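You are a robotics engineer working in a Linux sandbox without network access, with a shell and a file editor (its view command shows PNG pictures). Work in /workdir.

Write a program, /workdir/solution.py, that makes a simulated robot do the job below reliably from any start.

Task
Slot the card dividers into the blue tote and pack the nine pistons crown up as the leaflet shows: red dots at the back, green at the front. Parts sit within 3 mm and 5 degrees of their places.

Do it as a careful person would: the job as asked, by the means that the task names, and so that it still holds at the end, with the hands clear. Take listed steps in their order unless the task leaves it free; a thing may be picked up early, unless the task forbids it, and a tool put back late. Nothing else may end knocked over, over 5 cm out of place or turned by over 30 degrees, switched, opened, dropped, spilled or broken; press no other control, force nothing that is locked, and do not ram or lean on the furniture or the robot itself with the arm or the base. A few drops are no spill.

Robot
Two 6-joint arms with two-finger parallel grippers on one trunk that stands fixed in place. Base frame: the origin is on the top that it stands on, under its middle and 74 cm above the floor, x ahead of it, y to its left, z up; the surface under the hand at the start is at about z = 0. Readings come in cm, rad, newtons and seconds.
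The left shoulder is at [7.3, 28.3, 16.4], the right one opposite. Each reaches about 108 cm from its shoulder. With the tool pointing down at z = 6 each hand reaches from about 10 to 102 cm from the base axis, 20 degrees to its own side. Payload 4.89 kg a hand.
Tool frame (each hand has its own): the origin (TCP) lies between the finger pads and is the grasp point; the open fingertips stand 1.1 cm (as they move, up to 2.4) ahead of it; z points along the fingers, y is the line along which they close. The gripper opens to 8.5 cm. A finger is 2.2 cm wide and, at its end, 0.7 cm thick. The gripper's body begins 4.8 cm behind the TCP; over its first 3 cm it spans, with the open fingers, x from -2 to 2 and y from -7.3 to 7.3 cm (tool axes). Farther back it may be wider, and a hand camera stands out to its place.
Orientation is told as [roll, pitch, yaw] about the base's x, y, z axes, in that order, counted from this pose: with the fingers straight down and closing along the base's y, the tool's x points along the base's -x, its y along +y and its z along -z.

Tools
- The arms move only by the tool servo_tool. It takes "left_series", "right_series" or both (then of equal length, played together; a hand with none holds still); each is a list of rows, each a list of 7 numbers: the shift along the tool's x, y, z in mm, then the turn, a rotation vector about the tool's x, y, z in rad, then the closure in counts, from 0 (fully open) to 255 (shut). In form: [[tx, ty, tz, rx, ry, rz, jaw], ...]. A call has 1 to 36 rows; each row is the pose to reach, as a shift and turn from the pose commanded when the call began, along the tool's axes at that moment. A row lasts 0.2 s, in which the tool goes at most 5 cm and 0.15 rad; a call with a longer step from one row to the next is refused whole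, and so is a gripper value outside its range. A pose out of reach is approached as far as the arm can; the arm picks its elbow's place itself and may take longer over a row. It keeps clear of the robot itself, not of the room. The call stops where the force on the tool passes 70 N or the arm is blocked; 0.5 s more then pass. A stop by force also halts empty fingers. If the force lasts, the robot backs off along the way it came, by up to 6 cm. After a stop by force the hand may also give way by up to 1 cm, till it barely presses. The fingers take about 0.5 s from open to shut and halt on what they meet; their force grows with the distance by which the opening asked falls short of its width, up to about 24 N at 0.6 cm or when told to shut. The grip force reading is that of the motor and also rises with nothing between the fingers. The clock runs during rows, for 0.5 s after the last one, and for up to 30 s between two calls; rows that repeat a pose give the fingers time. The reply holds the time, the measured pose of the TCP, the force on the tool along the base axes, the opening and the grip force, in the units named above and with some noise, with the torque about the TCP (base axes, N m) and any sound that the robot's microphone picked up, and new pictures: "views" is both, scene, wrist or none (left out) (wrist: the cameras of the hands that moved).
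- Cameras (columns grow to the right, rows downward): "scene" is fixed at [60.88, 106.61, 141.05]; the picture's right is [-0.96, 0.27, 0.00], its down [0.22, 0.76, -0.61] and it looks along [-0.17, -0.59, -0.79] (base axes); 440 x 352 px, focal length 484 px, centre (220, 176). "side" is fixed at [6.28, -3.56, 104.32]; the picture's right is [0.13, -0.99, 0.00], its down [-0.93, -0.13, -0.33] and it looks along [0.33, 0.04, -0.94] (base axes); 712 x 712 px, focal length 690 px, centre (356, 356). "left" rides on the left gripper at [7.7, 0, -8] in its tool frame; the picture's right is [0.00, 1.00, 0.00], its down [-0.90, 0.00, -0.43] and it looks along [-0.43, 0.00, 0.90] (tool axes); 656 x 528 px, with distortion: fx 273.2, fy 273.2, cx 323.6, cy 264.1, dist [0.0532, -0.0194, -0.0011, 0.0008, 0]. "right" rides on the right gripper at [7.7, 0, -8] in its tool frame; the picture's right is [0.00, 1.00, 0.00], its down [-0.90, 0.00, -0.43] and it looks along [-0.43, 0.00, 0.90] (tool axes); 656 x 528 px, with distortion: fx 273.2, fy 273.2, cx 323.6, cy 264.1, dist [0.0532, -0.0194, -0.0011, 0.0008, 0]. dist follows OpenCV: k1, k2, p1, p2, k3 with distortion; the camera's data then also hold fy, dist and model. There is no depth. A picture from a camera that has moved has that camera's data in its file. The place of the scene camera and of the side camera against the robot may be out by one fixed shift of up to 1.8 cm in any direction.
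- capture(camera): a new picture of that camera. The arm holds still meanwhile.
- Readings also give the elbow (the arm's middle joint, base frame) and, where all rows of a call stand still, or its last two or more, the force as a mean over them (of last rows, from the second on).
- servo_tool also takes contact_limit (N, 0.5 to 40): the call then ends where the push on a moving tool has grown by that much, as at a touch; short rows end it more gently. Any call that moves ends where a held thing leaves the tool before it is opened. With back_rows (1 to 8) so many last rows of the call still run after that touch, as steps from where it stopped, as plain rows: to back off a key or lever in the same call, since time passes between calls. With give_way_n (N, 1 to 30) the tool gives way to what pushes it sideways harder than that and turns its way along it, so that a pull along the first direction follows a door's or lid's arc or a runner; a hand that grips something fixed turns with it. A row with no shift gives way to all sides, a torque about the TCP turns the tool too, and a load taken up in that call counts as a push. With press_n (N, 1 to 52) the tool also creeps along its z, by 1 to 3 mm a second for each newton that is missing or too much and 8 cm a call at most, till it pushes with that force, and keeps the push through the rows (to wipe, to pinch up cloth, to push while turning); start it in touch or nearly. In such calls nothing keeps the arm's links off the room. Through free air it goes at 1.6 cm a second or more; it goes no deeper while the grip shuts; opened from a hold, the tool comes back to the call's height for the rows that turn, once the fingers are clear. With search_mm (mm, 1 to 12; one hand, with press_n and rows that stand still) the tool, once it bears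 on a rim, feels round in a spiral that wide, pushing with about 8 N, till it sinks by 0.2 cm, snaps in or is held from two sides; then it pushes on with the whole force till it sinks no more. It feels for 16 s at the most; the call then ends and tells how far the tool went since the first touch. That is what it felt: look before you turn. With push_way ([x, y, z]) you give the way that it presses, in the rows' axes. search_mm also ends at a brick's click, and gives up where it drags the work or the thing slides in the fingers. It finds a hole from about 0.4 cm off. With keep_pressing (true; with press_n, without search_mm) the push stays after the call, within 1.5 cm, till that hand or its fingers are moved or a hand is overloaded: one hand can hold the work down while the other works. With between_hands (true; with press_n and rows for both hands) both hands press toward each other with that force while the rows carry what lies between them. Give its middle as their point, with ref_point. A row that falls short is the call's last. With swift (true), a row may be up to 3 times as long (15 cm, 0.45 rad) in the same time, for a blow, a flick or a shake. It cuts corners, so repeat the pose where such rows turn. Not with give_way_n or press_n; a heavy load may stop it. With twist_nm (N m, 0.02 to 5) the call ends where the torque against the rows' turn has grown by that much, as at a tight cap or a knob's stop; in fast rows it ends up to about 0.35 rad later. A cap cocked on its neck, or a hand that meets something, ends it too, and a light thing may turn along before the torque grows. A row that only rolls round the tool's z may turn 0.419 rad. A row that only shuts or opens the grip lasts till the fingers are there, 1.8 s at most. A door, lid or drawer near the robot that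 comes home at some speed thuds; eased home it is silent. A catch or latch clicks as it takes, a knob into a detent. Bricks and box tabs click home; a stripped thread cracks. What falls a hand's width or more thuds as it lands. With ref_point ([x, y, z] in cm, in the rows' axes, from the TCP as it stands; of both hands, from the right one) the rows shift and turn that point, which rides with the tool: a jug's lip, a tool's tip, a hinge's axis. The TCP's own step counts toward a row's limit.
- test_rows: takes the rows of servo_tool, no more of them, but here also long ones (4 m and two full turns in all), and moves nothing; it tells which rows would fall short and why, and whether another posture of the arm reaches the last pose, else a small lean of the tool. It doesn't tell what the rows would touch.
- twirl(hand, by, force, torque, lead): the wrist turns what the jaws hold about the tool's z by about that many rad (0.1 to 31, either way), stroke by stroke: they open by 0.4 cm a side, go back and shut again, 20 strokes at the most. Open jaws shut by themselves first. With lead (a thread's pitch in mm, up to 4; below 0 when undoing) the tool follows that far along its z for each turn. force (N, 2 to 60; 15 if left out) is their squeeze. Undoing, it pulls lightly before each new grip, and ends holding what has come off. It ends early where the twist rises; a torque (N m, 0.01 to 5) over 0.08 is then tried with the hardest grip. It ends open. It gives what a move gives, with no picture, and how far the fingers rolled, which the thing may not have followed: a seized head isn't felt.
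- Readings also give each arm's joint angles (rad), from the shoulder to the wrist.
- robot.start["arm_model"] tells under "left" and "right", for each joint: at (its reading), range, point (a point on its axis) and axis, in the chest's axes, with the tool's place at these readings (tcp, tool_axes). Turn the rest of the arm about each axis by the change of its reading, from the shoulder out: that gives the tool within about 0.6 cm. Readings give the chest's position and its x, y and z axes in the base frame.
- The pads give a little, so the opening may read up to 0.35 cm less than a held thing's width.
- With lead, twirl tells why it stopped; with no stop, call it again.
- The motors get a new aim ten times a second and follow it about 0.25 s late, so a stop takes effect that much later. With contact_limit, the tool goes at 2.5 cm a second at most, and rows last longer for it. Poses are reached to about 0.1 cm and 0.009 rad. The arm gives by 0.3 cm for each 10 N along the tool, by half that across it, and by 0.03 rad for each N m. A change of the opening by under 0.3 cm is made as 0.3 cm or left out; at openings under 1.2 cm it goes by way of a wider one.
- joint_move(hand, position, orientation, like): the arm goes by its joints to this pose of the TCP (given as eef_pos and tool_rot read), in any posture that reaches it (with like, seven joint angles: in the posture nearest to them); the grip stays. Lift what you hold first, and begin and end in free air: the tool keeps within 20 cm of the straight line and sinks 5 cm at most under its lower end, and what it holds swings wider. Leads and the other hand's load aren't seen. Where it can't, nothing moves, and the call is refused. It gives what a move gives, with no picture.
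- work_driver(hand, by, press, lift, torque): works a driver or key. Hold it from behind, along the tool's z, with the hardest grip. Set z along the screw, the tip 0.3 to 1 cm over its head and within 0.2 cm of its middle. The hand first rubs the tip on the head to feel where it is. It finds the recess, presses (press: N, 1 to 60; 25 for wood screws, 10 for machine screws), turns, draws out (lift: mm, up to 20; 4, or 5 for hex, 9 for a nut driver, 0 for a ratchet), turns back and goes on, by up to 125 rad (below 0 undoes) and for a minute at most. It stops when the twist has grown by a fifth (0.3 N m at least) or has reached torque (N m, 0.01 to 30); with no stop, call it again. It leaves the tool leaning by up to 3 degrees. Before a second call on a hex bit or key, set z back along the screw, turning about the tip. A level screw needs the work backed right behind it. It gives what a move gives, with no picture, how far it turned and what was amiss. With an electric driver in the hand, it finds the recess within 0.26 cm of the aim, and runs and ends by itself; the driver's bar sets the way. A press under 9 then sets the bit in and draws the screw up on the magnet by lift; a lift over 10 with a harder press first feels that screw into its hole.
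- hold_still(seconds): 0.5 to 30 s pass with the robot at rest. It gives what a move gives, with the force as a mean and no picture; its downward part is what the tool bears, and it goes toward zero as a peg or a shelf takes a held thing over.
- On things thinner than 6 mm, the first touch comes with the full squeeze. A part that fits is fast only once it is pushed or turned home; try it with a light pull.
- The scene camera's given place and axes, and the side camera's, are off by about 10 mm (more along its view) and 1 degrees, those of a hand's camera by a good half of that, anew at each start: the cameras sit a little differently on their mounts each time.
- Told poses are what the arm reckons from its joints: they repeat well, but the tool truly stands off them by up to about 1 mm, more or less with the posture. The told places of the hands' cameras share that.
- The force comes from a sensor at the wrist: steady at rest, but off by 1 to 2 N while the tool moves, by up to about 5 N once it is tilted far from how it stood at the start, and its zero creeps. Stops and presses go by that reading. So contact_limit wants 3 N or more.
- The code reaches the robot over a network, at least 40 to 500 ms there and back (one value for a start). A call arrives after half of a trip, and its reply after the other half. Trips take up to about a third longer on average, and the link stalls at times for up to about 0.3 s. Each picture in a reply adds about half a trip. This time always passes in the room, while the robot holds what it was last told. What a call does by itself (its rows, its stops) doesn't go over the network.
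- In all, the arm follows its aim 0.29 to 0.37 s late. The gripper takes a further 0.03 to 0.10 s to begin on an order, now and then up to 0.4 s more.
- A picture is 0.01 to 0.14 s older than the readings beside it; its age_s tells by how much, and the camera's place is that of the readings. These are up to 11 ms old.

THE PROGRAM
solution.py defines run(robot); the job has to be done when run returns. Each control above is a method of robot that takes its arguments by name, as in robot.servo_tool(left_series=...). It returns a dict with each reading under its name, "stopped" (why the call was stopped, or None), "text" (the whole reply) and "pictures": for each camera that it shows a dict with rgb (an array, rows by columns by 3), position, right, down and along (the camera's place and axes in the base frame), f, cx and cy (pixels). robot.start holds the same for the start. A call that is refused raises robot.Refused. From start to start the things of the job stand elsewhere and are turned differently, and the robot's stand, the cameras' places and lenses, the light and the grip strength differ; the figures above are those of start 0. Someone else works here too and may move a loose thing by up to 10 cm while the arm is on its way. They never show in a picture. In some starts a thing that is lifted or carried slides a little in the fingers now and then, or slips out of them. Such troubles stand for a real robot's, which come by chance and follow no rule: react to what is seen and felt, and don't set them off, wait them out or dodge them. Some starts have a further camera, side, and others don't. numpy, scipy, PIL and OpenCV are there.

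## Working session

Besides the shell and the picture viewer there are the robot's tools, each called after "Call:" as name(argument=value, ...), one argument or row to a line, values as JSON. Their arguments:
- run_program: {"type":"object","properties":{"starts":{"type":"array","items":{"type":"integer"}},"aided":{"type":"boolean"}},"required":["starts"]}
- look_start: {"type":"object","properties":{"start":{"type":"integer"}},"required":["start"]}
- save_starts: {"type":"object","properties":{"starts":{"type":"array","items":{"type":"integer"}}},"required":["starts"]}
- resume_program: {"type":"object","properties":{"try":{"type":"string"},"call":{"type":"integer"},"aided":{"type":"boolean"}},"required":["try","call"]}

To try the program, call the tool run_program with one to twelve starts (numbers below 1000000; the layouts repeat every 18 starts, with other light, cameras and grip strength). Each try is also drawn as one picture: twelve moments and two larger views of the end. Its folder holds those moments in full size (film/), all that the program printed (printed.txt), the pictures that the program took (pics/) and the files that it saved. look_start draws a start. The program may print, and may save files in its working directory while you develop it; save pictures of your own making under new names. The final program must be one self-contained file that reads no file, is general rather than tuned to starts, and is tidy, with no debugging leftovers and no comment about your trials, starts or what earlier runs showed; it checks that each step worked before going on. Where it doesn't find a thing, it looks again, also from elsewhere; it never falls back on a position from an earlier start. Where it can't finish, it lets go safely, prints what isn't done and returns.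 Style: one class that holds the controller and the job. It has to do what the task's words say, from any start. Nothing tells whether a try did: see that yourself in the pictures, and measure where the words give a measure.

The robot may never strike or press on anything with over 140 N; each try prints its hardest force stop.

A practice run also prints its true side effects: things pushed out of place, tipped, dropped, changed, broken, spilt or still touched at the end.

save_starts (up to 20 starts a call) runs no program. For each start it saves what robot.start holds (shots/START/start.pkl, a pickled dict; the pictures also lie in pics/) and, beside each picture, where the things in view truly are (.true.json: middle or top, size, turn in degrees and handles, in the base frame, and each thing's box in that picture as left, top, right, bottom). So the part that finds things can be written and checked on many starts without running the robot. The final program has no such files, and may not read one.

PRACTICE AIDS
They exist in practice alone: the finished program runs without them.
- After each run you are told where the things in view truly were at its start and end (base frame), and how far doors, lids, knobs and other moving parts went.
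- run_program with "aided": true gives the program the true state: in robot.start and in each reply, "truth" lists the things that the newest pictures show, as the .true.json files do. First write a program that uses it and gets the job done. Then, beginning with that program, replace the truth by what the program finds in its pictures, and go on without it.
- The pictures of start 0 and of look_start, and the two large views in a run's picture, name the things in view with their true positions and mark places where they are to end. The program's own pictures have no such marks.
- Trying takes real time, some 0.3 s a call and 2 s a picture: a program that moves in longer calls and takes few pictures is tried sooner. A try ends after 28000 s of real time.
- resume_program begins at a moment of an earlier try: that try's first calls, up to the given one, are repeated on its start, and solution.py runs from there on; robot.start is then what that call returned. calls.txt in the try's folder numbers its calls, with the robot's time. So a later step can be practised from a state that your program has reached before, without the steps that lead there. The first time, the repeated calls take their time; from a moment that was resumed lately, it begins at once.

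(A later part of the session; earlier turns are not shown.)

View /workdir/dev/a.png

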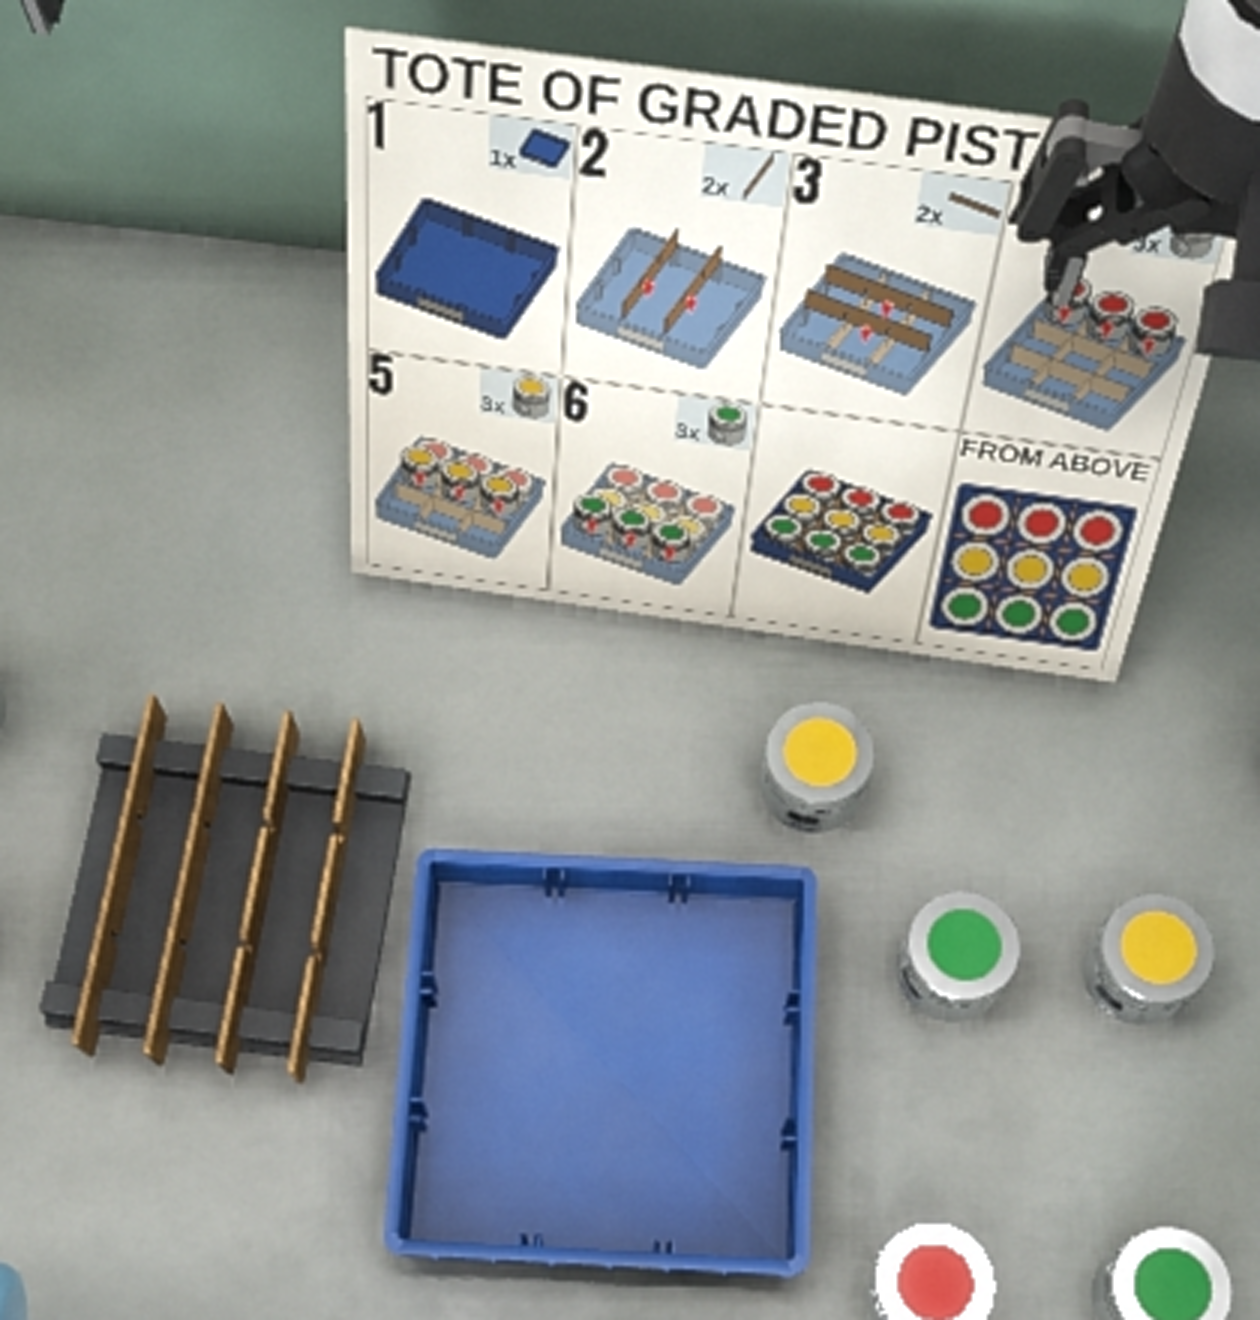

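View /workdir/dev/side0.png

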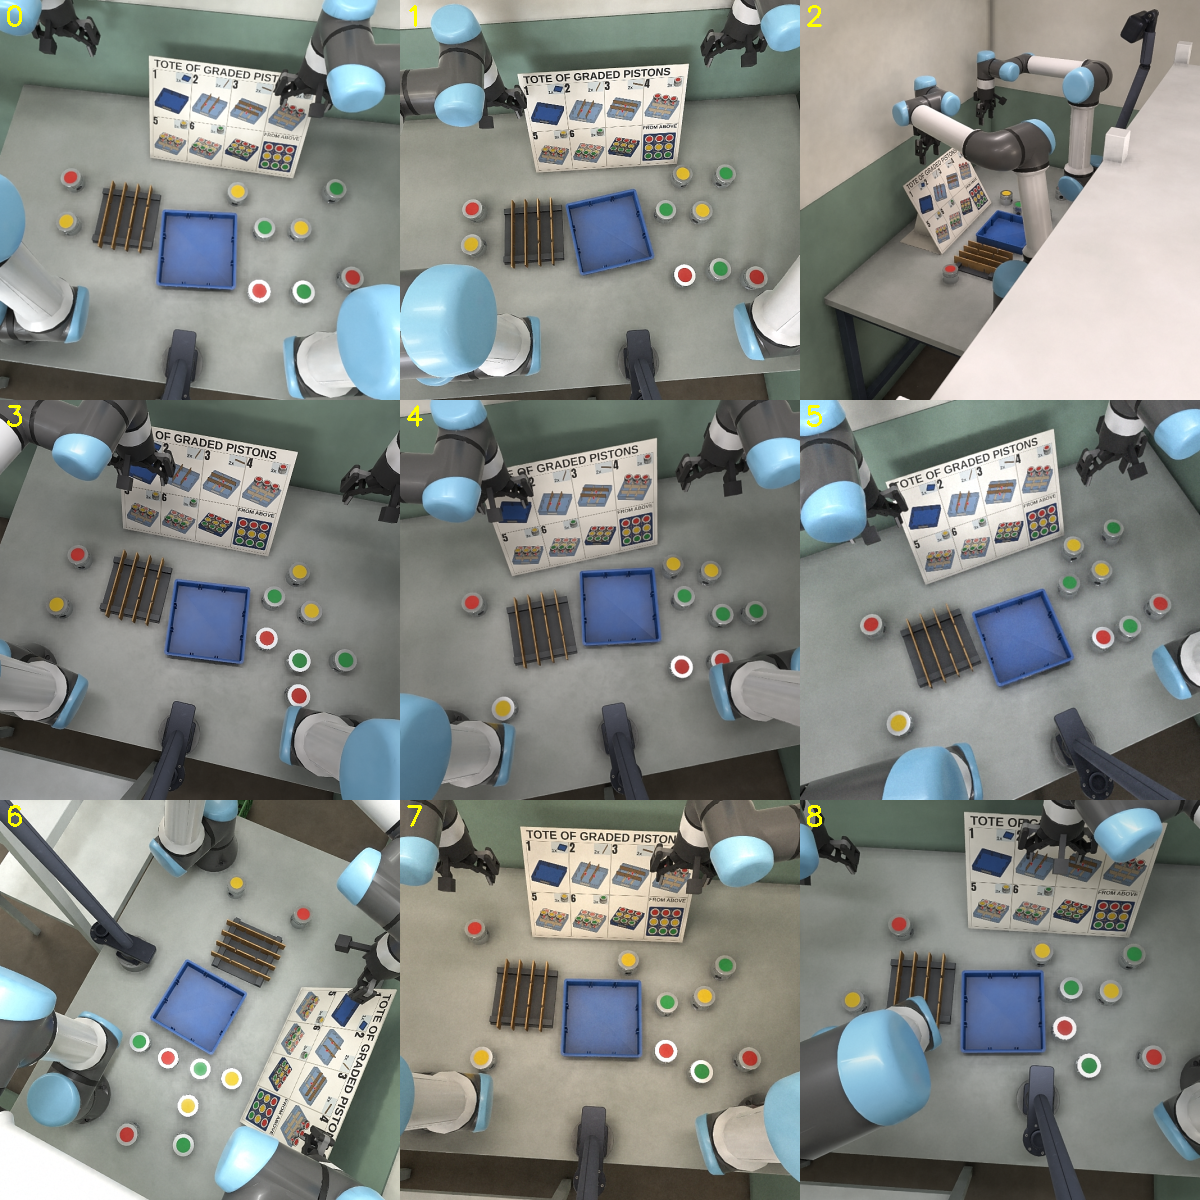

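View /workdir/dev/side1.png

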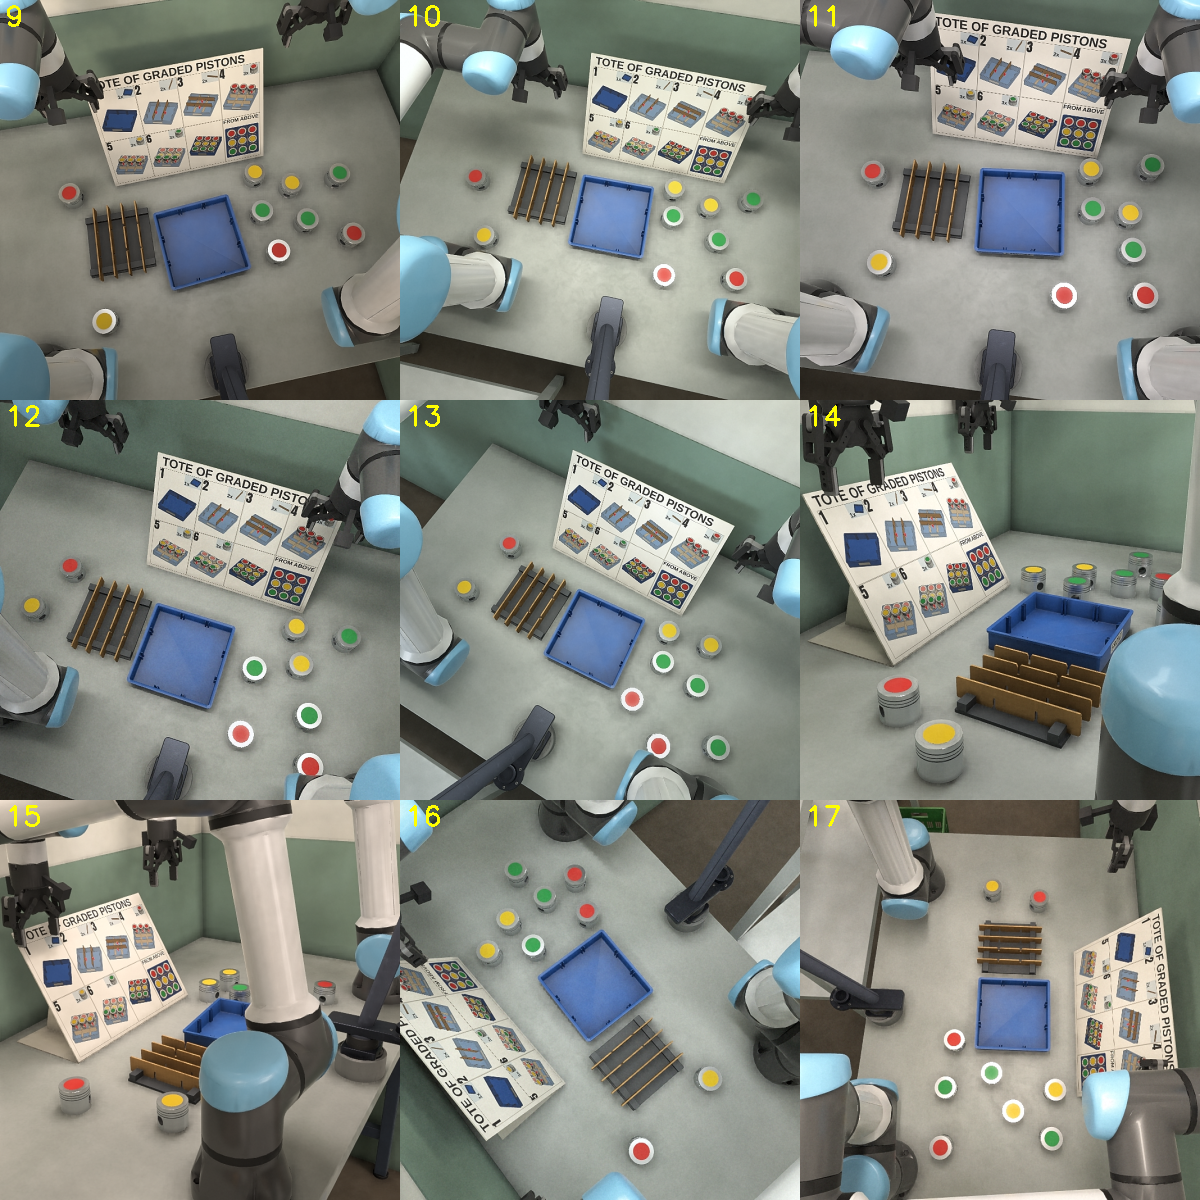

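Call:
look_start(
  start=6,
)

```text
clock: 0.0
left_eef_pos: [54.96, 11.39, 28.23]
left_tool_rot: [0.0, 0.0, 0.0]
left_force: [0.0, 0.0, 0.0]
left_torque: [0.0, 0.0, 0.0]
left_opening: 8.52
left_grasp_force: 0.0
left_joint angles: [0.325, 0.175, 0.0, 1.545, 1.721, 1.571, 0.325]
left_elbow: [12.8, 39.02, 58.3]
right_eef_pos: [55.41, -29.17, 34.22]
right_tool_rot: [0.0, 0.0, 0.0]
right_force: [0.0, 0.0, 0.0]
right_torque: [0.0, 0.0, 0.0]
right_opening: 8.52
right_grasp_force: 0.1
right_joint angles: [-0.01, 0.002, 0.0, 1.581, 1.583, 1.571, -0.01]
right_elbow: [6.1, -41.29, 58.89]
chest position: [-0.01, -0.0, 16.41]
chest axes: [[1.0, -0.0002, 0.0], [0.0002, 1.0, 0.0], [0.0, 0.0, 1.0]]
head pan, tilt: [-0.15, 1.136]
pictures: runs/002_start6/pics/000_scene.png, runs/002_start6/pics/000_right.png, runs/002_start6/pics/000_left.png, runs/002_start6/pics/000_side.png
```

```bash
cd /workdir; python3 -c "
import pickle, json, os, cv2, numpy as np
d=pickle.load(open(f'shots/14/start.pkl','rb'))
im=d['pictures']['side']['rgb'][:,:,::-1]
cv2.imwrite('dev/a.png',cv2.resize(im[260:700,100:712],None,fx=2.2,fy=2.2,interpolation=cv2.INTER_CUBIC))
"
```

```text
(no output)
```

View /workdir/dev/a.png

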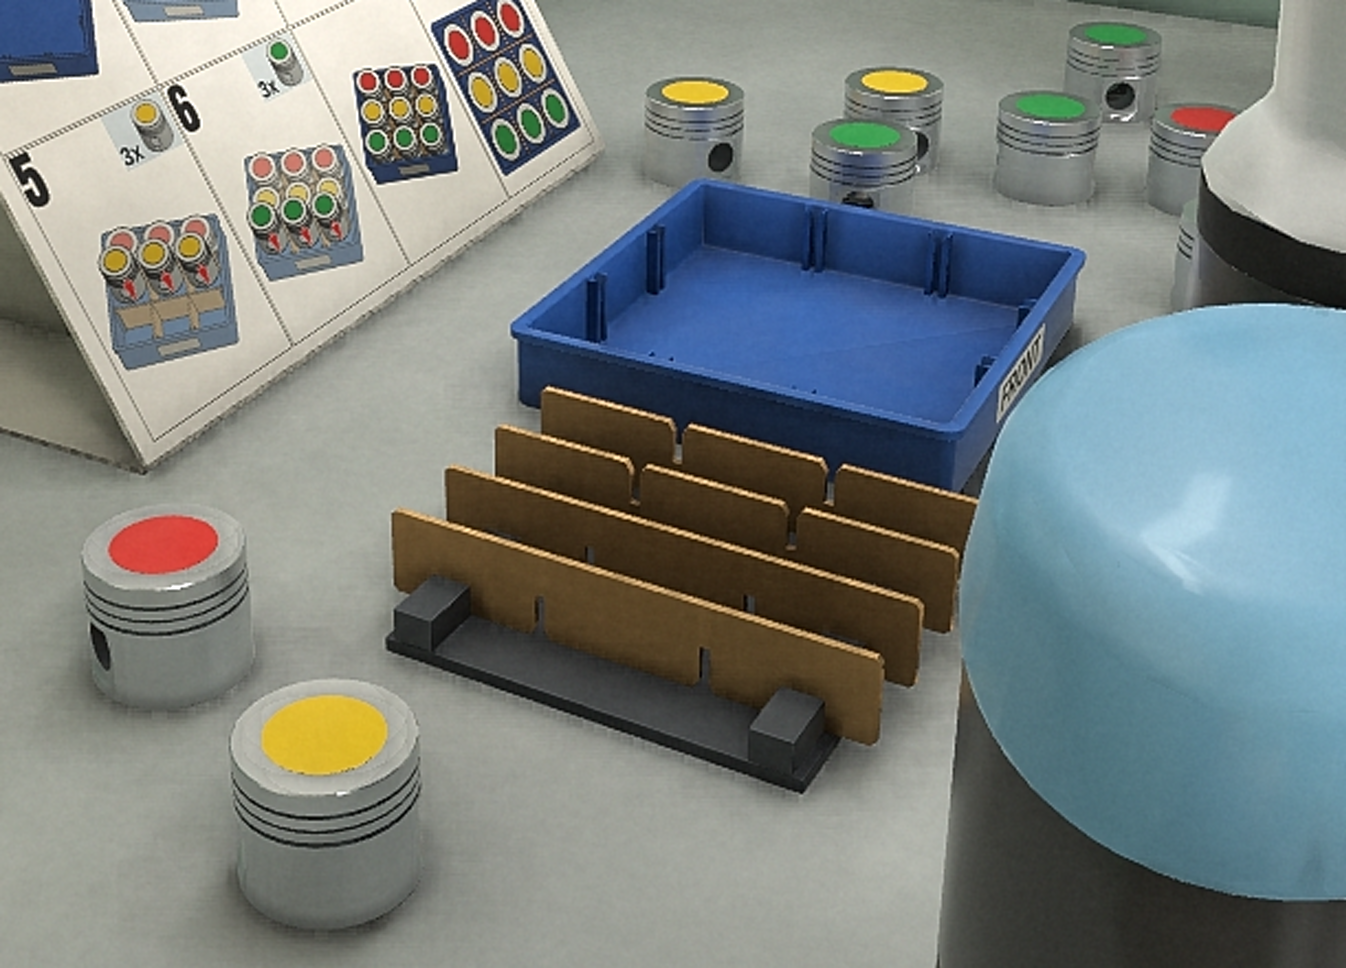

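View /workdir/dev/scene0.png

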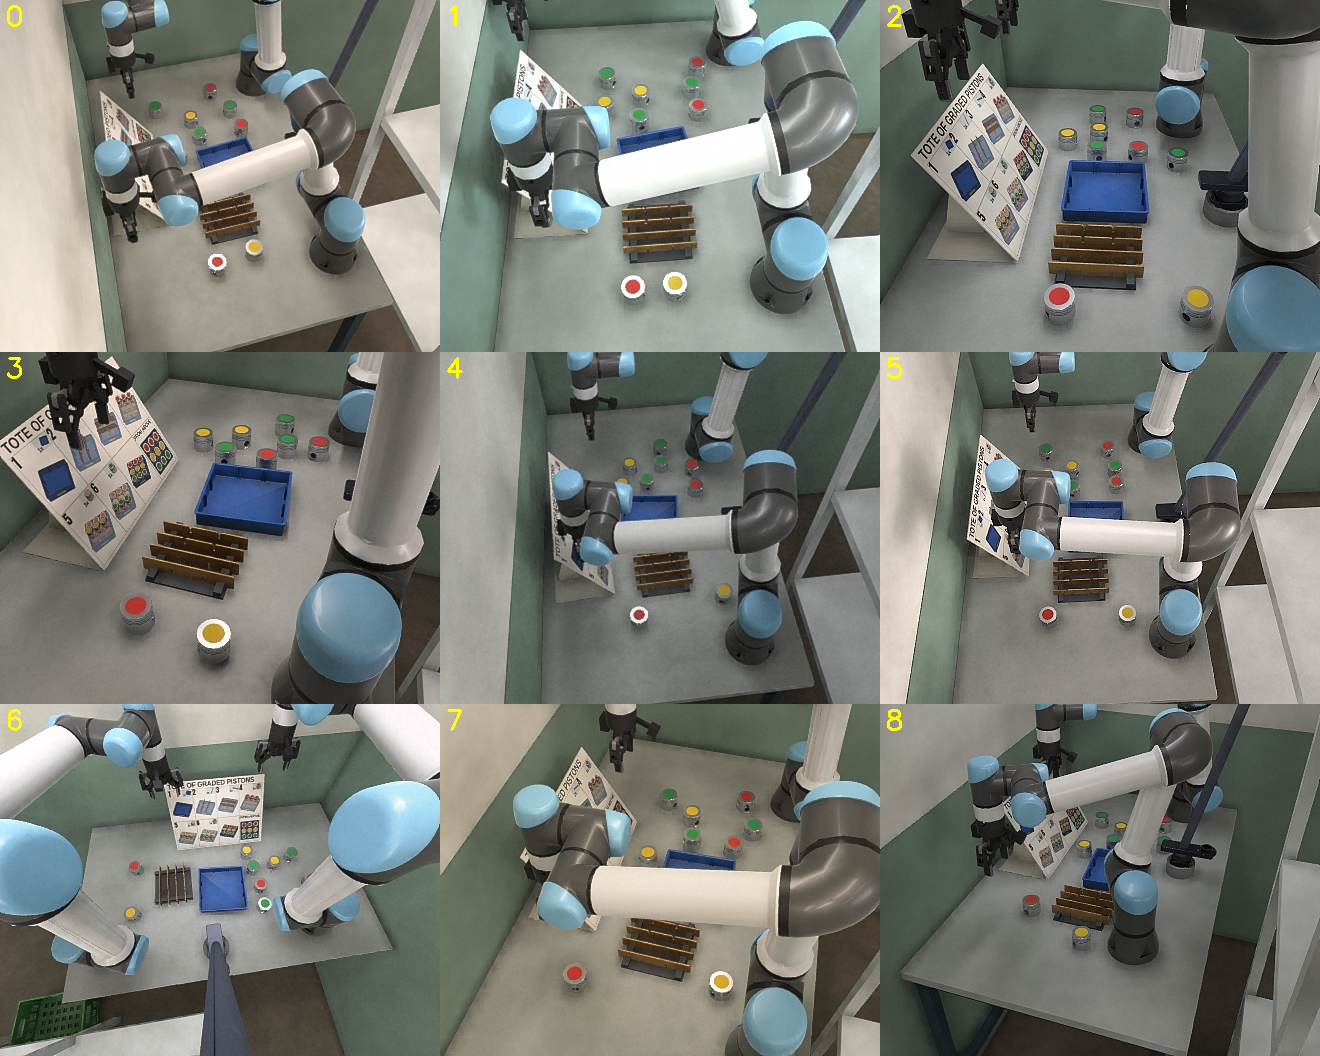

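View /workdir/runs/002_start6/pics/000_side.png

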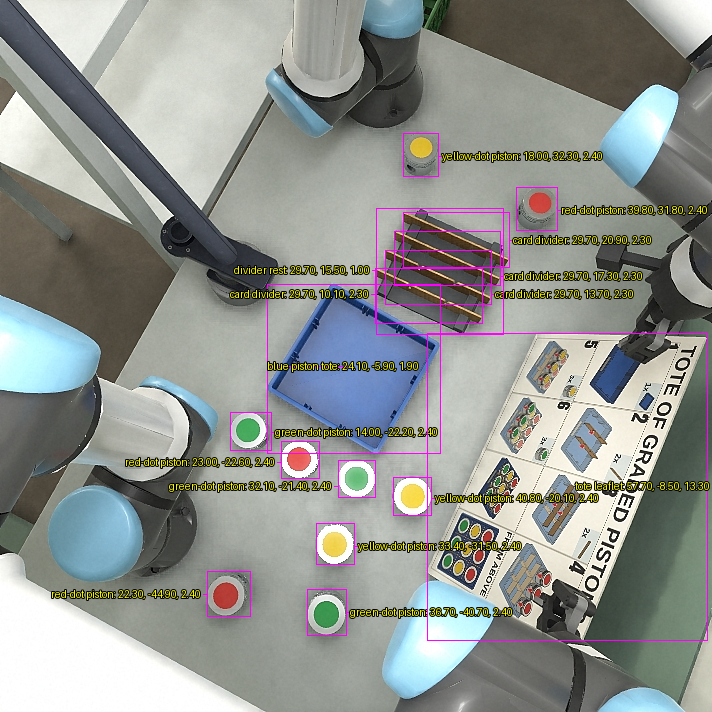

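```bash
cd /workdir; python3 -c "
import pickle, json, os, cv2, numpy as np
d=pickle.load(open(f'shots/6/start.pkl','rb'))
im=d['pictures']['scene']['rgb'][:,:,::-1]
a=cv2.resize(im[140:240,170:290],None,fx=5,fy=5,interpolation=cv2.INTER_CUBIC)
im=d['pictures']['side']['rgb'][:,:,::-1]
b=cv2.resize(im[270:470,250:490],None,fx=2.5,fy=2.5,interpolation=cv2.INTER_CUBIC)
cv2.imwrite('dev/a.png',np.hstack([a,b]))
print(d['text'])
print(d.keys())
for s in (10,15):
    print(pickle.load(open(f'shots/{s}/start.pkl','rb')).keys())
"
```

```text
clock: 0.0
left_eef_pos: [54.96, 11.39, 28.23]
left_tool_rot: [0.0, 0.0, 0.0]
left_force: [0.0, 0.0, 0.0]
left_torque: [0.0, 0.0, 0.0]
left_opening: 8.52
left_grasp_force: 0.0
left_joint angles: [0.325, 0.175, 0.0, 1.545, 1.721, 1.571, 0.325]
left_elbow: [12.8, 39.02, 58.3]
right_eef_pos: [55.41, -29.17, 34.22]
right_tool_rot: [0.0, 0.0, 0.0]
right_force: [0.0, 0.0, 0.0]
right_torque: [0.0, 0.0, 0.0]
right_opening: 8.52
right_grasp_force: 0.1
right_joint angles: [-0.01, 0.002, 0.0, 1.581, 1.583, 1.571, -0.01]
right_elbow: [6.1, -41.29, 58.89]
chest position: [-0.01, -0.0, 16.41]
chest axes: [[1.0, -0.0002, 0.0], [0.0002, 1.0, 0.0], [0.0, 0.0, 1.0]]
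head pan, tilt: [-0.15, 1.136]
dict_keys(['stopped', 'text', 'clock', 'left_eef_pos', 'left_tool_rot', 'left_force', 'left_torque', 'left_opening', 'left_grasp_force', 'left_joint angles', 'left_elbow', 'right_eef_pos', 'right_tool_rot', 'right_force', 'right_torque', 'right_opening', 'right_grasp_force', 'right_joint angles', 'right_elbow', 'chest position', 'chest axes', 'head pan, tilt', 'pictures', 'arm_model'])
dict_keys(['stopped', 'text', 'clock', 'left_eef_pos', 'left_tool_rot', 'left_force', 'left_torque', 'left_opening', 'left_grasp_force', 'left_joint angles', 'left_elbow', 'right_eef_pos', 'right_tool_rot', 'right_force', 'right_torque', 'right_opening', 'right_grasp_force', 'right_joint angles', 'right_elbow', 'chest position', 'chest axes', 'pictures', 'arm_model'])
dict_keys(['stopped', 'text', 'clock', 'left_eef_pos', 'left_tool_rot', 'left_force', 'left_torque', 'left_opening', 'left_grasp_force', 'left_joint angles', 'left_elbow', 'right_eef_pos', 'right_tool_rot', 'right_force', 'right_torque', 'right_opening', 'right_grasp_force', 'right_joint angles', 'right_elbow', 'chest position', 'chest axes', 'pictures', 'arm_model'])
```

View /workdir/dev/a.png

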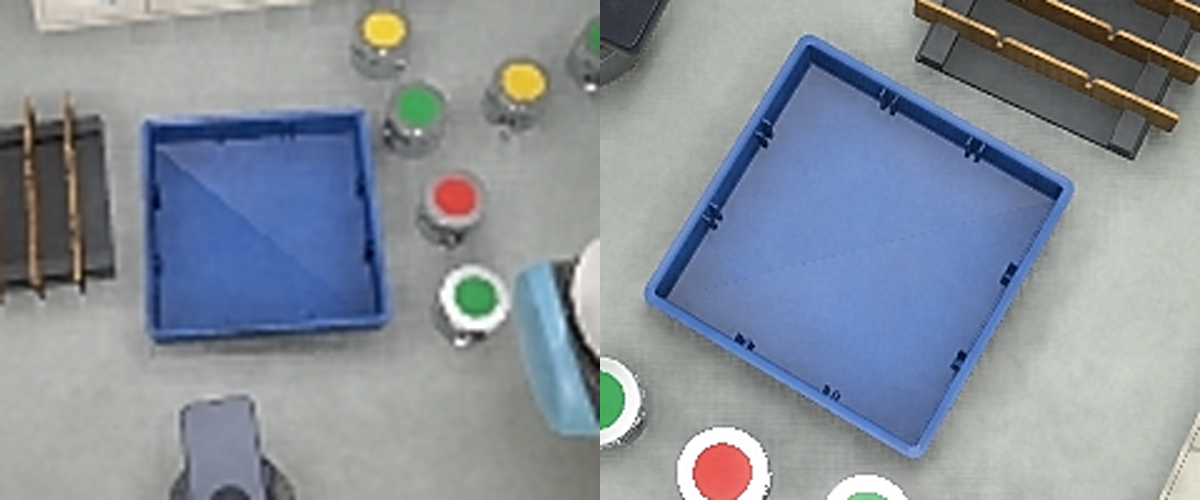

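```bash
cd /workdir; cat > dev/base.py <<'EOF'
import pickle, time
import numpy as np
from scipy.spatial.transform import Rotation as Rot
R0=np.diag([-1.,1,-1])
def rpy(r,p,y): return Rot.from_euler('xyz',[r,p,y]).as_matrix()@R0
class B:
    def __init__(s,robot):
        s.r=robot; s.st=robot.start; s.jaw={'left':0,'right':0}; s.log=[]
    def pose(s,h): return np.array(s.st[h+'_eef_pos'],float), rpy(*s.st[h+'_tool_rot'])
    def rows(s,h,p,R,n=None,jaw=None,v=4.0,w=0.12):
        p0,Ra=s.pose(h); d=Ra.T@(np.array(p,float)-p0); rv=Rot.from_matrix(Ra.T@R).as_rotvec()
        if n is None: n=int(max(1,np.ceil(np.linalg.norm(d)/v),np.ceil(np.linalg.norm(rv)/w)))
        if jaw is not None: s.jaw[h]=jaw
        return [[*(10*d*k/n),*(rv*k/n),s.jaw[h]] for k in range(1,n+1)]
    def move(s,h,p,R,jaw=None,v=4.0,hold=1,**kw):
        rows=s.rows(h,p,R,jaw=jaw,v=v); rows+= [rows[-1]]*hold
        rows=[[float(x) for x in r] for r in rows]
        s.st=s.r.servo_tool(**{h+'_series':rows},**kw)
        q,Rq=s.pose(h)
        print('move',h,np.round(p,2),'err',np.round(q-p,2),np.round(Rot.from_matrix(Rq@R.T).as_rotvec(),4),'stop',s.st['stopped'],'t',s.st['clock'],'F',s.st[h+'_force'],'open',s.st[h+'_opening'])
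        return s.st
    def cap(s,h,tag=''):
        r=s.r.capture(camera=h); s.log.append((tag,h,r,s.st)); return r
    def save(s):
        pickle.dump(s.log,open('log.pkl','wb'))
EOF
cat > dev/e1.py <<'EOF'
def run(robot):
    b=B(robot)
    print([m for m in dir(robot) if not m.startswith('_')])
    t=time.time()
    for h in ('left','right'):
        p,R=b.pose(h); b.move(h,[p[0],p[1],38],R)
    b.move('right',[40,-32,38],rpy(0,0,0)); r=b.cap('right','survey'); print(r.keys(), r['text'])
    b.move('right',[36,-32,38],rpy(0,0.35,0)); b.cap('right','survey')
    b.move('right',[45,-40,38],rpy(0,0,0))
    b.move('left',[36,15,38],rpy(0,0.35,0)); b.cap('left','survey')
    print(b.st['text'])
    for yaw in (0,0.8,1.57,-0.8,-1.57):
        b.move('left',[28.2,0,20],rpy(0,0,yaw)); b.cap('left','tote')
    b.move('left',[28.2,0,20],rpy(0,0,0))
    b.move('left',[28.2,3.2,9],rpy(0,0,0.07),jaw=200,hold=3); b.cap('left','tote low')
    b.move('left',[22,3.2,9],rpy(0,0,0.07)); b.cap('left','tote low')
    b.move('left',[33,3.2,7],rpy(0,0,0.07),jaw=0); b.cap('left','tote low')
    b.move('left',[34.7,15.1,12],rpy(0,0,0),jaw=0); b.cap('left','rest')
    b.move('left',[34.7,15.1,8],rpy(0,0,0),jaw=190,hold=3); b.cap('left','rest')
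    b.move('left',[34.7,15.1,12],rpy(0,0,0))
    b.move('left',[34.7,20.5,14],rpy(0,0,-1.57),jaw=0); b.cap('left','rest')
    b.move('left',[34.7,20.5,25],rpy(0,0,0),jaw=0)
    b.move('left',[43,-4,24],rpy(0,-0.6,0),jaw=255); b.cap('left','leaflet')
    b.move('left',[36,15,30],rpy(0,0,0),jaw=0)
    for h,p in [('right',[25.4,-39.9,6]),('right',[30,-40,6]),('right',[19,-17,6]),('right',[14,-22,6]),('right',[8.5,-11.5,6]),('right',[12.8,-29.1,6]),('left',[25.4,-39.9,6]),('left',[12.8,-29.1,6]),('left',[5,0,6])]:
        rows=[[float(x) for x in r] for r in b.rows(h,p,rpy(0,0,0),n=8)]
        r=robot.test_rows(**{h+'_series':rows}); print(h,p,{k:v for k,v in r.items() if k not in ('truth',)})
    print(time.time()-t)
    b.save()
EOF
cat dev/base.py dev/e1.py > solution.py
```

```text
(no output)
```

Call:
run_program(
  starts=[0],
  aided=true,
)

```text
start 0: the program ran to its end; ended at 57 s after 46 calls; force stops 0; side effects: none; picture: runs/003_start0/film.png
truly, at the start (base frame, cm): blue piston tote middle [28.2, -0.1, 1.9], turned -86.0 degrees; card divider middle [34.7, 25.9, 2.3], turned -90.0 degrees; card divider middle [34.7, 22.3, 2.3], turned -90.0 degrees; card divider middle [34.7, 18.7, 2.3], turned -90.0 degrees; card divider middle [34.7, 15.1, 2.3], turned -90.0 degrees; red-dot piston middle [19.1, -16.8, 2.4], turned -51.0 degrees; red-dot piston middle [43.2, 37.4, 2.4], turned -43.0 degrees; red-dot piston middle [25.4, -39.9, 2.4], turned -14.0 degrees; yellow-dot piston middle [36.7, -26.5, 2.4], turned 51.0 degrees; yellow-dot piston middle [44.9, -8.9, 2.4], turned 81.0 degrees; yellow-dot piston middle [30.6, 35.5, 2.4], turned -102.0 degrees; green-dot piston middle [35.6, -17.0, 2.4], turned -146.0 degrees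; green-dot piston middle [49.1, -35.6, 2.4], turned -95.0 degrees; green-dot piston middle [20.3, -27.8, 2.4], turned 93.0 degrees; tote leaflet middle [62.8, -3.9, 13.3], turned -92.0 degrees; divider rest middle [34.7, 20.5, 1.0], turned -90.0 degrees
truly, at the end (base frame, cm): blue piston tote middle [28.2, -0.1, 1.9], turned -86.0 degrees; card divider middle [34.7, 25.9, 2.3], turned -90.0 degrees; card divider middle [34.7, 22.3, 2.3], turned -90.0 degrees; card divider middle [34.7, 18.7, 2.3], turned -90.0 degrees; card divider middle [34.7, 15.1, 2.3], turned -90.0 degrees; red-dot piston middle [19.1, -16.8, 2.4], turned -51.0 degrees; red-dot piston middle [43.2, 37.4, 2.4], turned -43.0 degrees; red-dot piston middle [25.4, -39.9, 2.4], turned -14.0 degrees; yellow-dot piston middle [36.7, -26.5, 2.4], turned 51.0 degrees; yellow-dot piston middle [44.9, -8.9, 2.4], turned 81.0 degrees; yellow-dot piston middle [30.6, 35.5, 2.4], turned -102.0 degrees; green-dot piston middle [35.6, -17.0, 2.4], turned -146.0 degrees; green-dot piston middle [49.1, -35.6, 2.4], turned -95.0 degrees; green-dot piston middle [20.3, -27.8, 2.4], turned 93.0 degrees; divider rest middle [34.7, 20.5, 1.0], turned -90.0 degrees; tote leaflet middle [62.8, -3.9, 13.3], turned -92.0 degrees
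{'stopped': None, 'text': 'every row is in reach', 'every row is in reach': '', 'pictures': {}}
right [14, -22, 6] {'stopped': None, 'text': "right hand would fall short: row 7, 8 (row 7: the arm would meet the robot's body; short by 2.1 cm and 0.0 rad; no clear posture reaches the last pose from here; it does with the tool turned by [-0.262, 0.0, 0.0] rad about the base axes)", 'right hand would fall short': "row 7, 8 (row 7: the arm would meet the robot's body; short by 2.1 cm and 0.0 rad; no clear posture reaches the last pose from here; it does with the tool turned by [-0.262, 0.0, 0.0] rad about the base axes)", 'pictures': {}}
right [8.5, -11.5, 6] {'stopped': None, 'text': 'every row is in reach', 'every row is in reach': '', 'pictures': {}}
right [12.8, -29.1, 6] {'stopped': None, 'text': "right hand would fall short: row 6, 7, 8 (row 6: the arm would meet the robot's body; short by 1.7 cm and 0.0 rad; no clear posture reaches the last pose from here)", 'right hand would fall short': "row 6, 7, 8 (row 6: the arm would meet the robot's body; short by 1.7 cm and 0.0 rad; no clear posture reaches the last pose from here)", 'pictures': {}}
left [25.4, -39.9, 6] {'stopped': None, 'text': 'left hand would fall short: row 7, 8 (row 7: the arm would meet the other arm; short by 1.4 cm and 0.0 rad; another posture of the arm reaches the last pose)', 'left hand would fall short': 'row 7, 8 (row 7: the arm would meet the other arm; short by 1.4 cm and 0.0 rad; another posture of the arm reaches the last pose)', 'pictures': {}}
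left [12.8, -29.1, 6] {'stopped': None, 'text': 'left hand would fall short: row 6, 7, 8 (row 6: the arm would meet the other arm; short by 0.4 cm and 0.0 rad; no clear posture reaches the last pose from here)', 'left hand would fall short': 'row 6, 7, 8 (row 6: the arm would meet the other arm; short by 0.4 cm and 0.0 rad; no clear posture reaches the last pose from here)', 'pictures': {}}
left [5, 0, 6] {'stopped': None, 'text': "left hand would fall short: row 7, 8 (row 7: the arm would meet the robot's body; short by 0.3 cm and 0.0 rad; no clear posture reaches the last pose from here; it does with the tool turned by [0.0, 0.524, 0.0] rad about the base axes)", 'left hand would fall short': "row 7, 8 (row 7: the arm would meet the robot's body; short by 0.3 cm and 0.0 rad; no clear posture reaches the last pose from here; it does with the tool turned by [0.0, 0.524, 0.0] rad about the base axes)", 'pictures': {}}
24.171932220458984
```

```bash
cd /workdir/runs/003_start0; ls . pics | head -60; head -c 7000 printed.txt; head -5 calls.txt
```

```text
.:
calls.txt
film
film.png
log.pkl
pics
printed.txt
solution.py

pics:
000_left.json
000_left.png
000_right.json
000_right.png
000_scene.json
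000_scene.png
000_side.json
000_side.png
005_right.json
005_right.png
007_right.json
007_right.png
011_left.json
011_left.png
013_left.json
013_left.png
016_left.json
016_left.png
018_left.json
018_left.png
021_left.json
021_left.png
023_left.json
023_left.png
027_left.json
027_left.png
029_left.json
029_left.png
032_left.json
032_left.png
034_left.json
034_left.png
036_left.json
036_left.png
040_left.json
040_left.png
044_left.json
044_left.png
['Refused', 'start']
move left [65.44 33.96 38.  ] err [-0.01 -0.01  0.06] [0. 0. 0.] stop None t 1.4 F [-0.3, 0.0, -0.4] open 8.53
move right [ 57.66 -20.43  38.  ] err [-0.02 -0.01  0.  ] [0. 0. 0.] stop None t 3.0 F [-0.7, 0.2, 0.0] open 8.53
move right [ 40 -32  38] err [ 0.04  0.01 -0.07] [ 0.001 -0.001  0.   ] stop None t 5.2 F [0.8, 0.3, -0.3] open 8.53
dict_keys(['stopped', 'text', 'taken', 'truth', 'pictures']) taken
move right [ 36 -32  38] err [ 0.02 -0.03  0.13] [-0.0019 -0.003  -0.0013] stop None t 7.1 F [-0.3, 0.2, -0.6] open 8.53
move right [ 45 -40  38] err [-0.08  0.   -0.11] [-0.002  0.005 -0.002] stop None t 9.1 F [-0.4, 0.7, -0.5] open 8.53
move left [36 15 38] err [-0.03 -0.04 -0.01] [-0.0019 -0.001  -0.0013] stop None t 11.9 F [1.0, 0.3, 0.2] open 8.53
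clock: 11.9
left_eef_pos: [35.97, 14.96, 37.99]
left_tool_rot: [-0.002, 0.349, -0.002]
left_force: [1.0, 0.3, 0.2]
left_torque: [-0.02, 0.14, -0.02]
left_opening: 8.53
left_grasp_force: 0.1
left_joint angles: [0.325, -0.082, 0.0, 1.518, 1.107, 1.461, 0.304]
left_elbow: [2.51, 42.41, 58.81]
right_eef_pos: [44.92, -39.98, 37.88]
right_tool_rot: [-0.002, 0.005, -0.002]
right_force: [-0.1, 0.8, -0.2]
right_torque: [-0.13, 0.0, -0.02]
right_opening: 8.53
right_grasp_force: 0.2
right_joint angles: [-0.297, -0.29, 0.0, 1.733, 1.438, 1.574, -0.297]
right_elbow: [-5.39, -37.81, 57.1]
left joints allow a turn about the tool's z of: [3.316, -2.618]
chest position: [0.0, -0.01, 16.38]
chest axes: [[1.0, 0.0, 0.0], [0.0, 1.0, 0.0], [0.0, 0.0, 1.0]]
move left [28.2  0.  20. ] err [-0.01  0.08  0.  ] [ 0.002  0.002 -0.002] stop None t 14.6 F [-0.5, -0.1, -0.2] open 8.53
move left [28.2  0.  20. ] err [ 0.04 -0.02  0.01] [-0.      0.0028 -0.001 ] stop None t 17.3 F [-0.5, 0.1, -0.2] open 8.53
move left [28.2  0.  20. ] err [ 0.04 -0.02 -0.01] [ 0.    -0.004  0.005] stop None t 20.0 F [-0.4, -0.6, 0.1] open 8.53
move left [28.2  0.  20. ] err [-0.01 -0.01 -0.05] [-0.0014 -0.0014  0.001 ] stop None t 25.2 F [-0.1, -0.2, -0.1] open 8.53
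move left [28.2  0.  20. ] err [-0.04 -0.02  0.03] [-0.002  0.002 -0.003] stop None t 27.9 F [-0.3, -0.3, -0.3] open 8.53
move left [28.2  0.  20. ] err [-0.02  0.08 -0.02] [ 0.    -0.002  0.003] stop None t 32.0 F [-0.3, -0.1, 0.3] open 8.53
move left [28.2  3.2  9. ] err [ 0.05 -0.04  0.03] [ 0.0001 -0.002  -0.003 ] stop None t 34.0 F [-0.1, -0.1, 0.2] open 1.83
move left [22.   3.2  9. ] err [ 0.04 -0.01 -0.02] [ 0.0026  0.0052 -0.002 ] stop None t 35.6 F [0.5, 0.2, 0.1] open 1.83
move left [33.   3.2  7. ] err [-0.02  0.08  0.05] [-0.0019 -0.0021  0.003 ] stop None t 37.5 F [-0.5, 0.0, 0.0] open 8.47
move left [34.7 15.1 12. ] err [-0.07 -0.09 -0.03] [ 0.003 -0.003  0.004] stop None t 39.6 F [-0.1, -0.5, -0.4] open 8.47
move left [34.7 15.1  8. ] err [0.03 0.09 0.09] [-0.001  0.005 -0.007] stop None t 41.5 F [-0.4, -0.3, 0.0] open 2.2
move left [34.7 15.1 12. ] err [-0.01  0.01 -0.02] [ 0.003 -0.006  0.001] stop None t 43.0 F [0.0, 0.1, -0.9] open 2.2
move left [34.7 20.5 14. ] err [-0.01 -0.03 -0.08] [-0.007  0.006  0.001] stop None t 46.8 F [-0.2, -0.4, -0.2] open 8.53
move left [34.7 20.5 25. ] err [ 0.03 -0.04  0.07] [ 0.    -0.002  0.004] stop None t 50.9 F [-0.5, -0.2, -0.1] open 8.53
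move left [43 -4 24] err [-0.1  -0.05 -0.18] [ 0.0041  0.005  -0.0022] stop None t 53.3 F [-1.2, -0.2, 0.0] open 0.0
move left [36 15 30] err [-0.06  0.01 -0.02] [-0.003 -0.007 -0.003] stop None t 55.8 F [0.1, -0.3, 0.1] open 8.47
right [25.4, -39.9, 6] {'stopped': None, 'text': "right hand would fall short: row 8 (row 8: the arm would meet the robot's body; short by 2.3 cm and 0.0 rad; no clear posture reaches the last pose from here; it does with the tool turned by [-0.192, 0.192, 0.0] rad about the base axes)", 'right hand would fall short': "row 8 (row 8: the arm would meet the robot's body; short by 2.3 cm and 0.0 rad; no clear posture reaches the last pose from here; it does with the tool turned by [-0.192, 0.192, 0.0] rad about the base axes)", 'pictures': {}}
right [30, -40, 6] {'stopped': None, 'text': 'every row is in reach', 'every row is in reach': '', 'pictures': {}}
right [19, -17, 6] {'stopped': None, 'text': 'every row is in reach', 'every row is in reach': '', 'pictures': {}}
right [14, -22, 6] {'stopped': None, 'text': "right hand would fall short: row 7, 8 (row 7: the arm would meet the robot's body; short by 2.1 cm and 0.0 rad; no clear posture reaches the last pose from here; it does with the tool turned by [-0.262, 0.0, 0.0] rad about the base axes)", 'right hand would fall short': "row 7, 8 (row 7: the arm would meet the robot's body; short by 2.1 cm and 0.0 rad; no clear posture reaches the last pose from here; it does with the tool turned by [-0.262, 0.0, 0.0] rad about the base axes)", 'pictures': {}}
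right [8.5, -11.5, 6] {'stopped': None, 'text': 'every row is in reach', 'every row is in reach': '', 'pictures': {}}
right [12.8, -29.1, 6] {'stopped': None, 'text': "right hand would fall short: row 6, 7, 8 (row 6: the arm would meet the robot's body; short by 1.7 cm and 0.0 rad; no clear posture reaches the last pose from here)", 'right hand would fall short': "row 6, 7, 8 (row 6: the arm would meet the robot's body; short by 1.7 cm and 0.0 rad; no clear posture reaches the last pose from here)", 'pictures': {}}
left [25.4, -39.9, 6] {'stopped': None, 'text': 'left hand would fall short: row 7, 8 (row 7: the arm would meet the other arm; short by 1.4 cm and 0.0 rad; another posture of the arm reaches the last pose)', 'left hand would fall short': 'row 7, 8 (row 7: the arm would meet the other arm; short by 1.4 cm and 0.0 rad; another posture of the arm reaches the last pose)', 'pictures': {}}
left [12.8, -29.1, 6] {'stopped': None, 'text': 'left hand would fall short: row 6, 7, 8 (row 6: the arm would meet the other arm; short by 0.4 cm and 0.0 rad; no clear posture reaches the last pose from here)', 'left hand would fall short': 'row 6, 7, 8 (row 6: the arm would meet the other arm; short by 0.4 cm and 0.0 rad; no clear posture reaches the last pose from here)', 'pictures': {}}
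left [5, 0, 6] {'stopped': None, 'text': "left hand would fall short: row 7, 8 (row 7: the arm would meet the robot's body; short by 0.3 cm and 0.0 rad; no clear posture reaches the last pose from here; it does with the tool turned by [0.0, 0.524, 0.0] rad about the base axes)", 'left hand would fall short': "row 7, 8 (row 7: the arm would meet the robot's body; short by 0.3 cm and 0.0 rad; no clear posture reaches the last pose from here; it does with the tool turned by [0.0, 0.524, 0.0] rad about the base axes)", 'pictures': {}}
24.171932220458984
1 1.4 s servo_tool
2 3.0 s servo_tool
3 5.2 s servo_tool
4 5.4 s capture
5 7.1 s servo_tool
```

```bash
cd /workdir; cat > dev/mont.py <<'EOF'
import sys, cv2, numpy as np
# usage: mont.py cols scale files...
cols=int(sys.argv[1]); sc=float(sys.argv[2]); ims=[]
for f in sys.argv[3:]:
    im=cv2.imread(f); im=cv2.resize(im,None,fx=sc,fy=sc,interpolation=cv2.INTER_AREA if sc<1 else cv2.INTER_CUBIC)
    cv2.putText(im,f.split('/')[-1][:-4],(4,16),0,0.55,(0,255,255),2); ims.append(im)
H=max(i.shape[0] for i in ims); W=max(i.shape[1] for i in ims)
ims=[cv2.copyMakeBorder(i,0,H-i.shape[0],0,W-i.shape[1],cv2.BORDER_CONSTANT) for i in ims]
while len(ims)%cols: ims.append(np.zeros_like(ims[0]))
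cv2.imwrite('/workdir/dev/a.png',np.vstack([np.hstack(ims[i:i+cols]) for i in range(0,len(ims),cols)]))
EOF
cd runs/003_start0/pics; python3 /workdir/dev/mont.py 2 1 007_right.png 011_left.png 013_left.png 018_left.png; cp /workdir/dev/a.png /workdir/dev/b.png;  python3 /workdir/dev/mont.py 2 1 027_left.png 029_left.png 036_left.png 040_left.png
```

```text
(no output)
```

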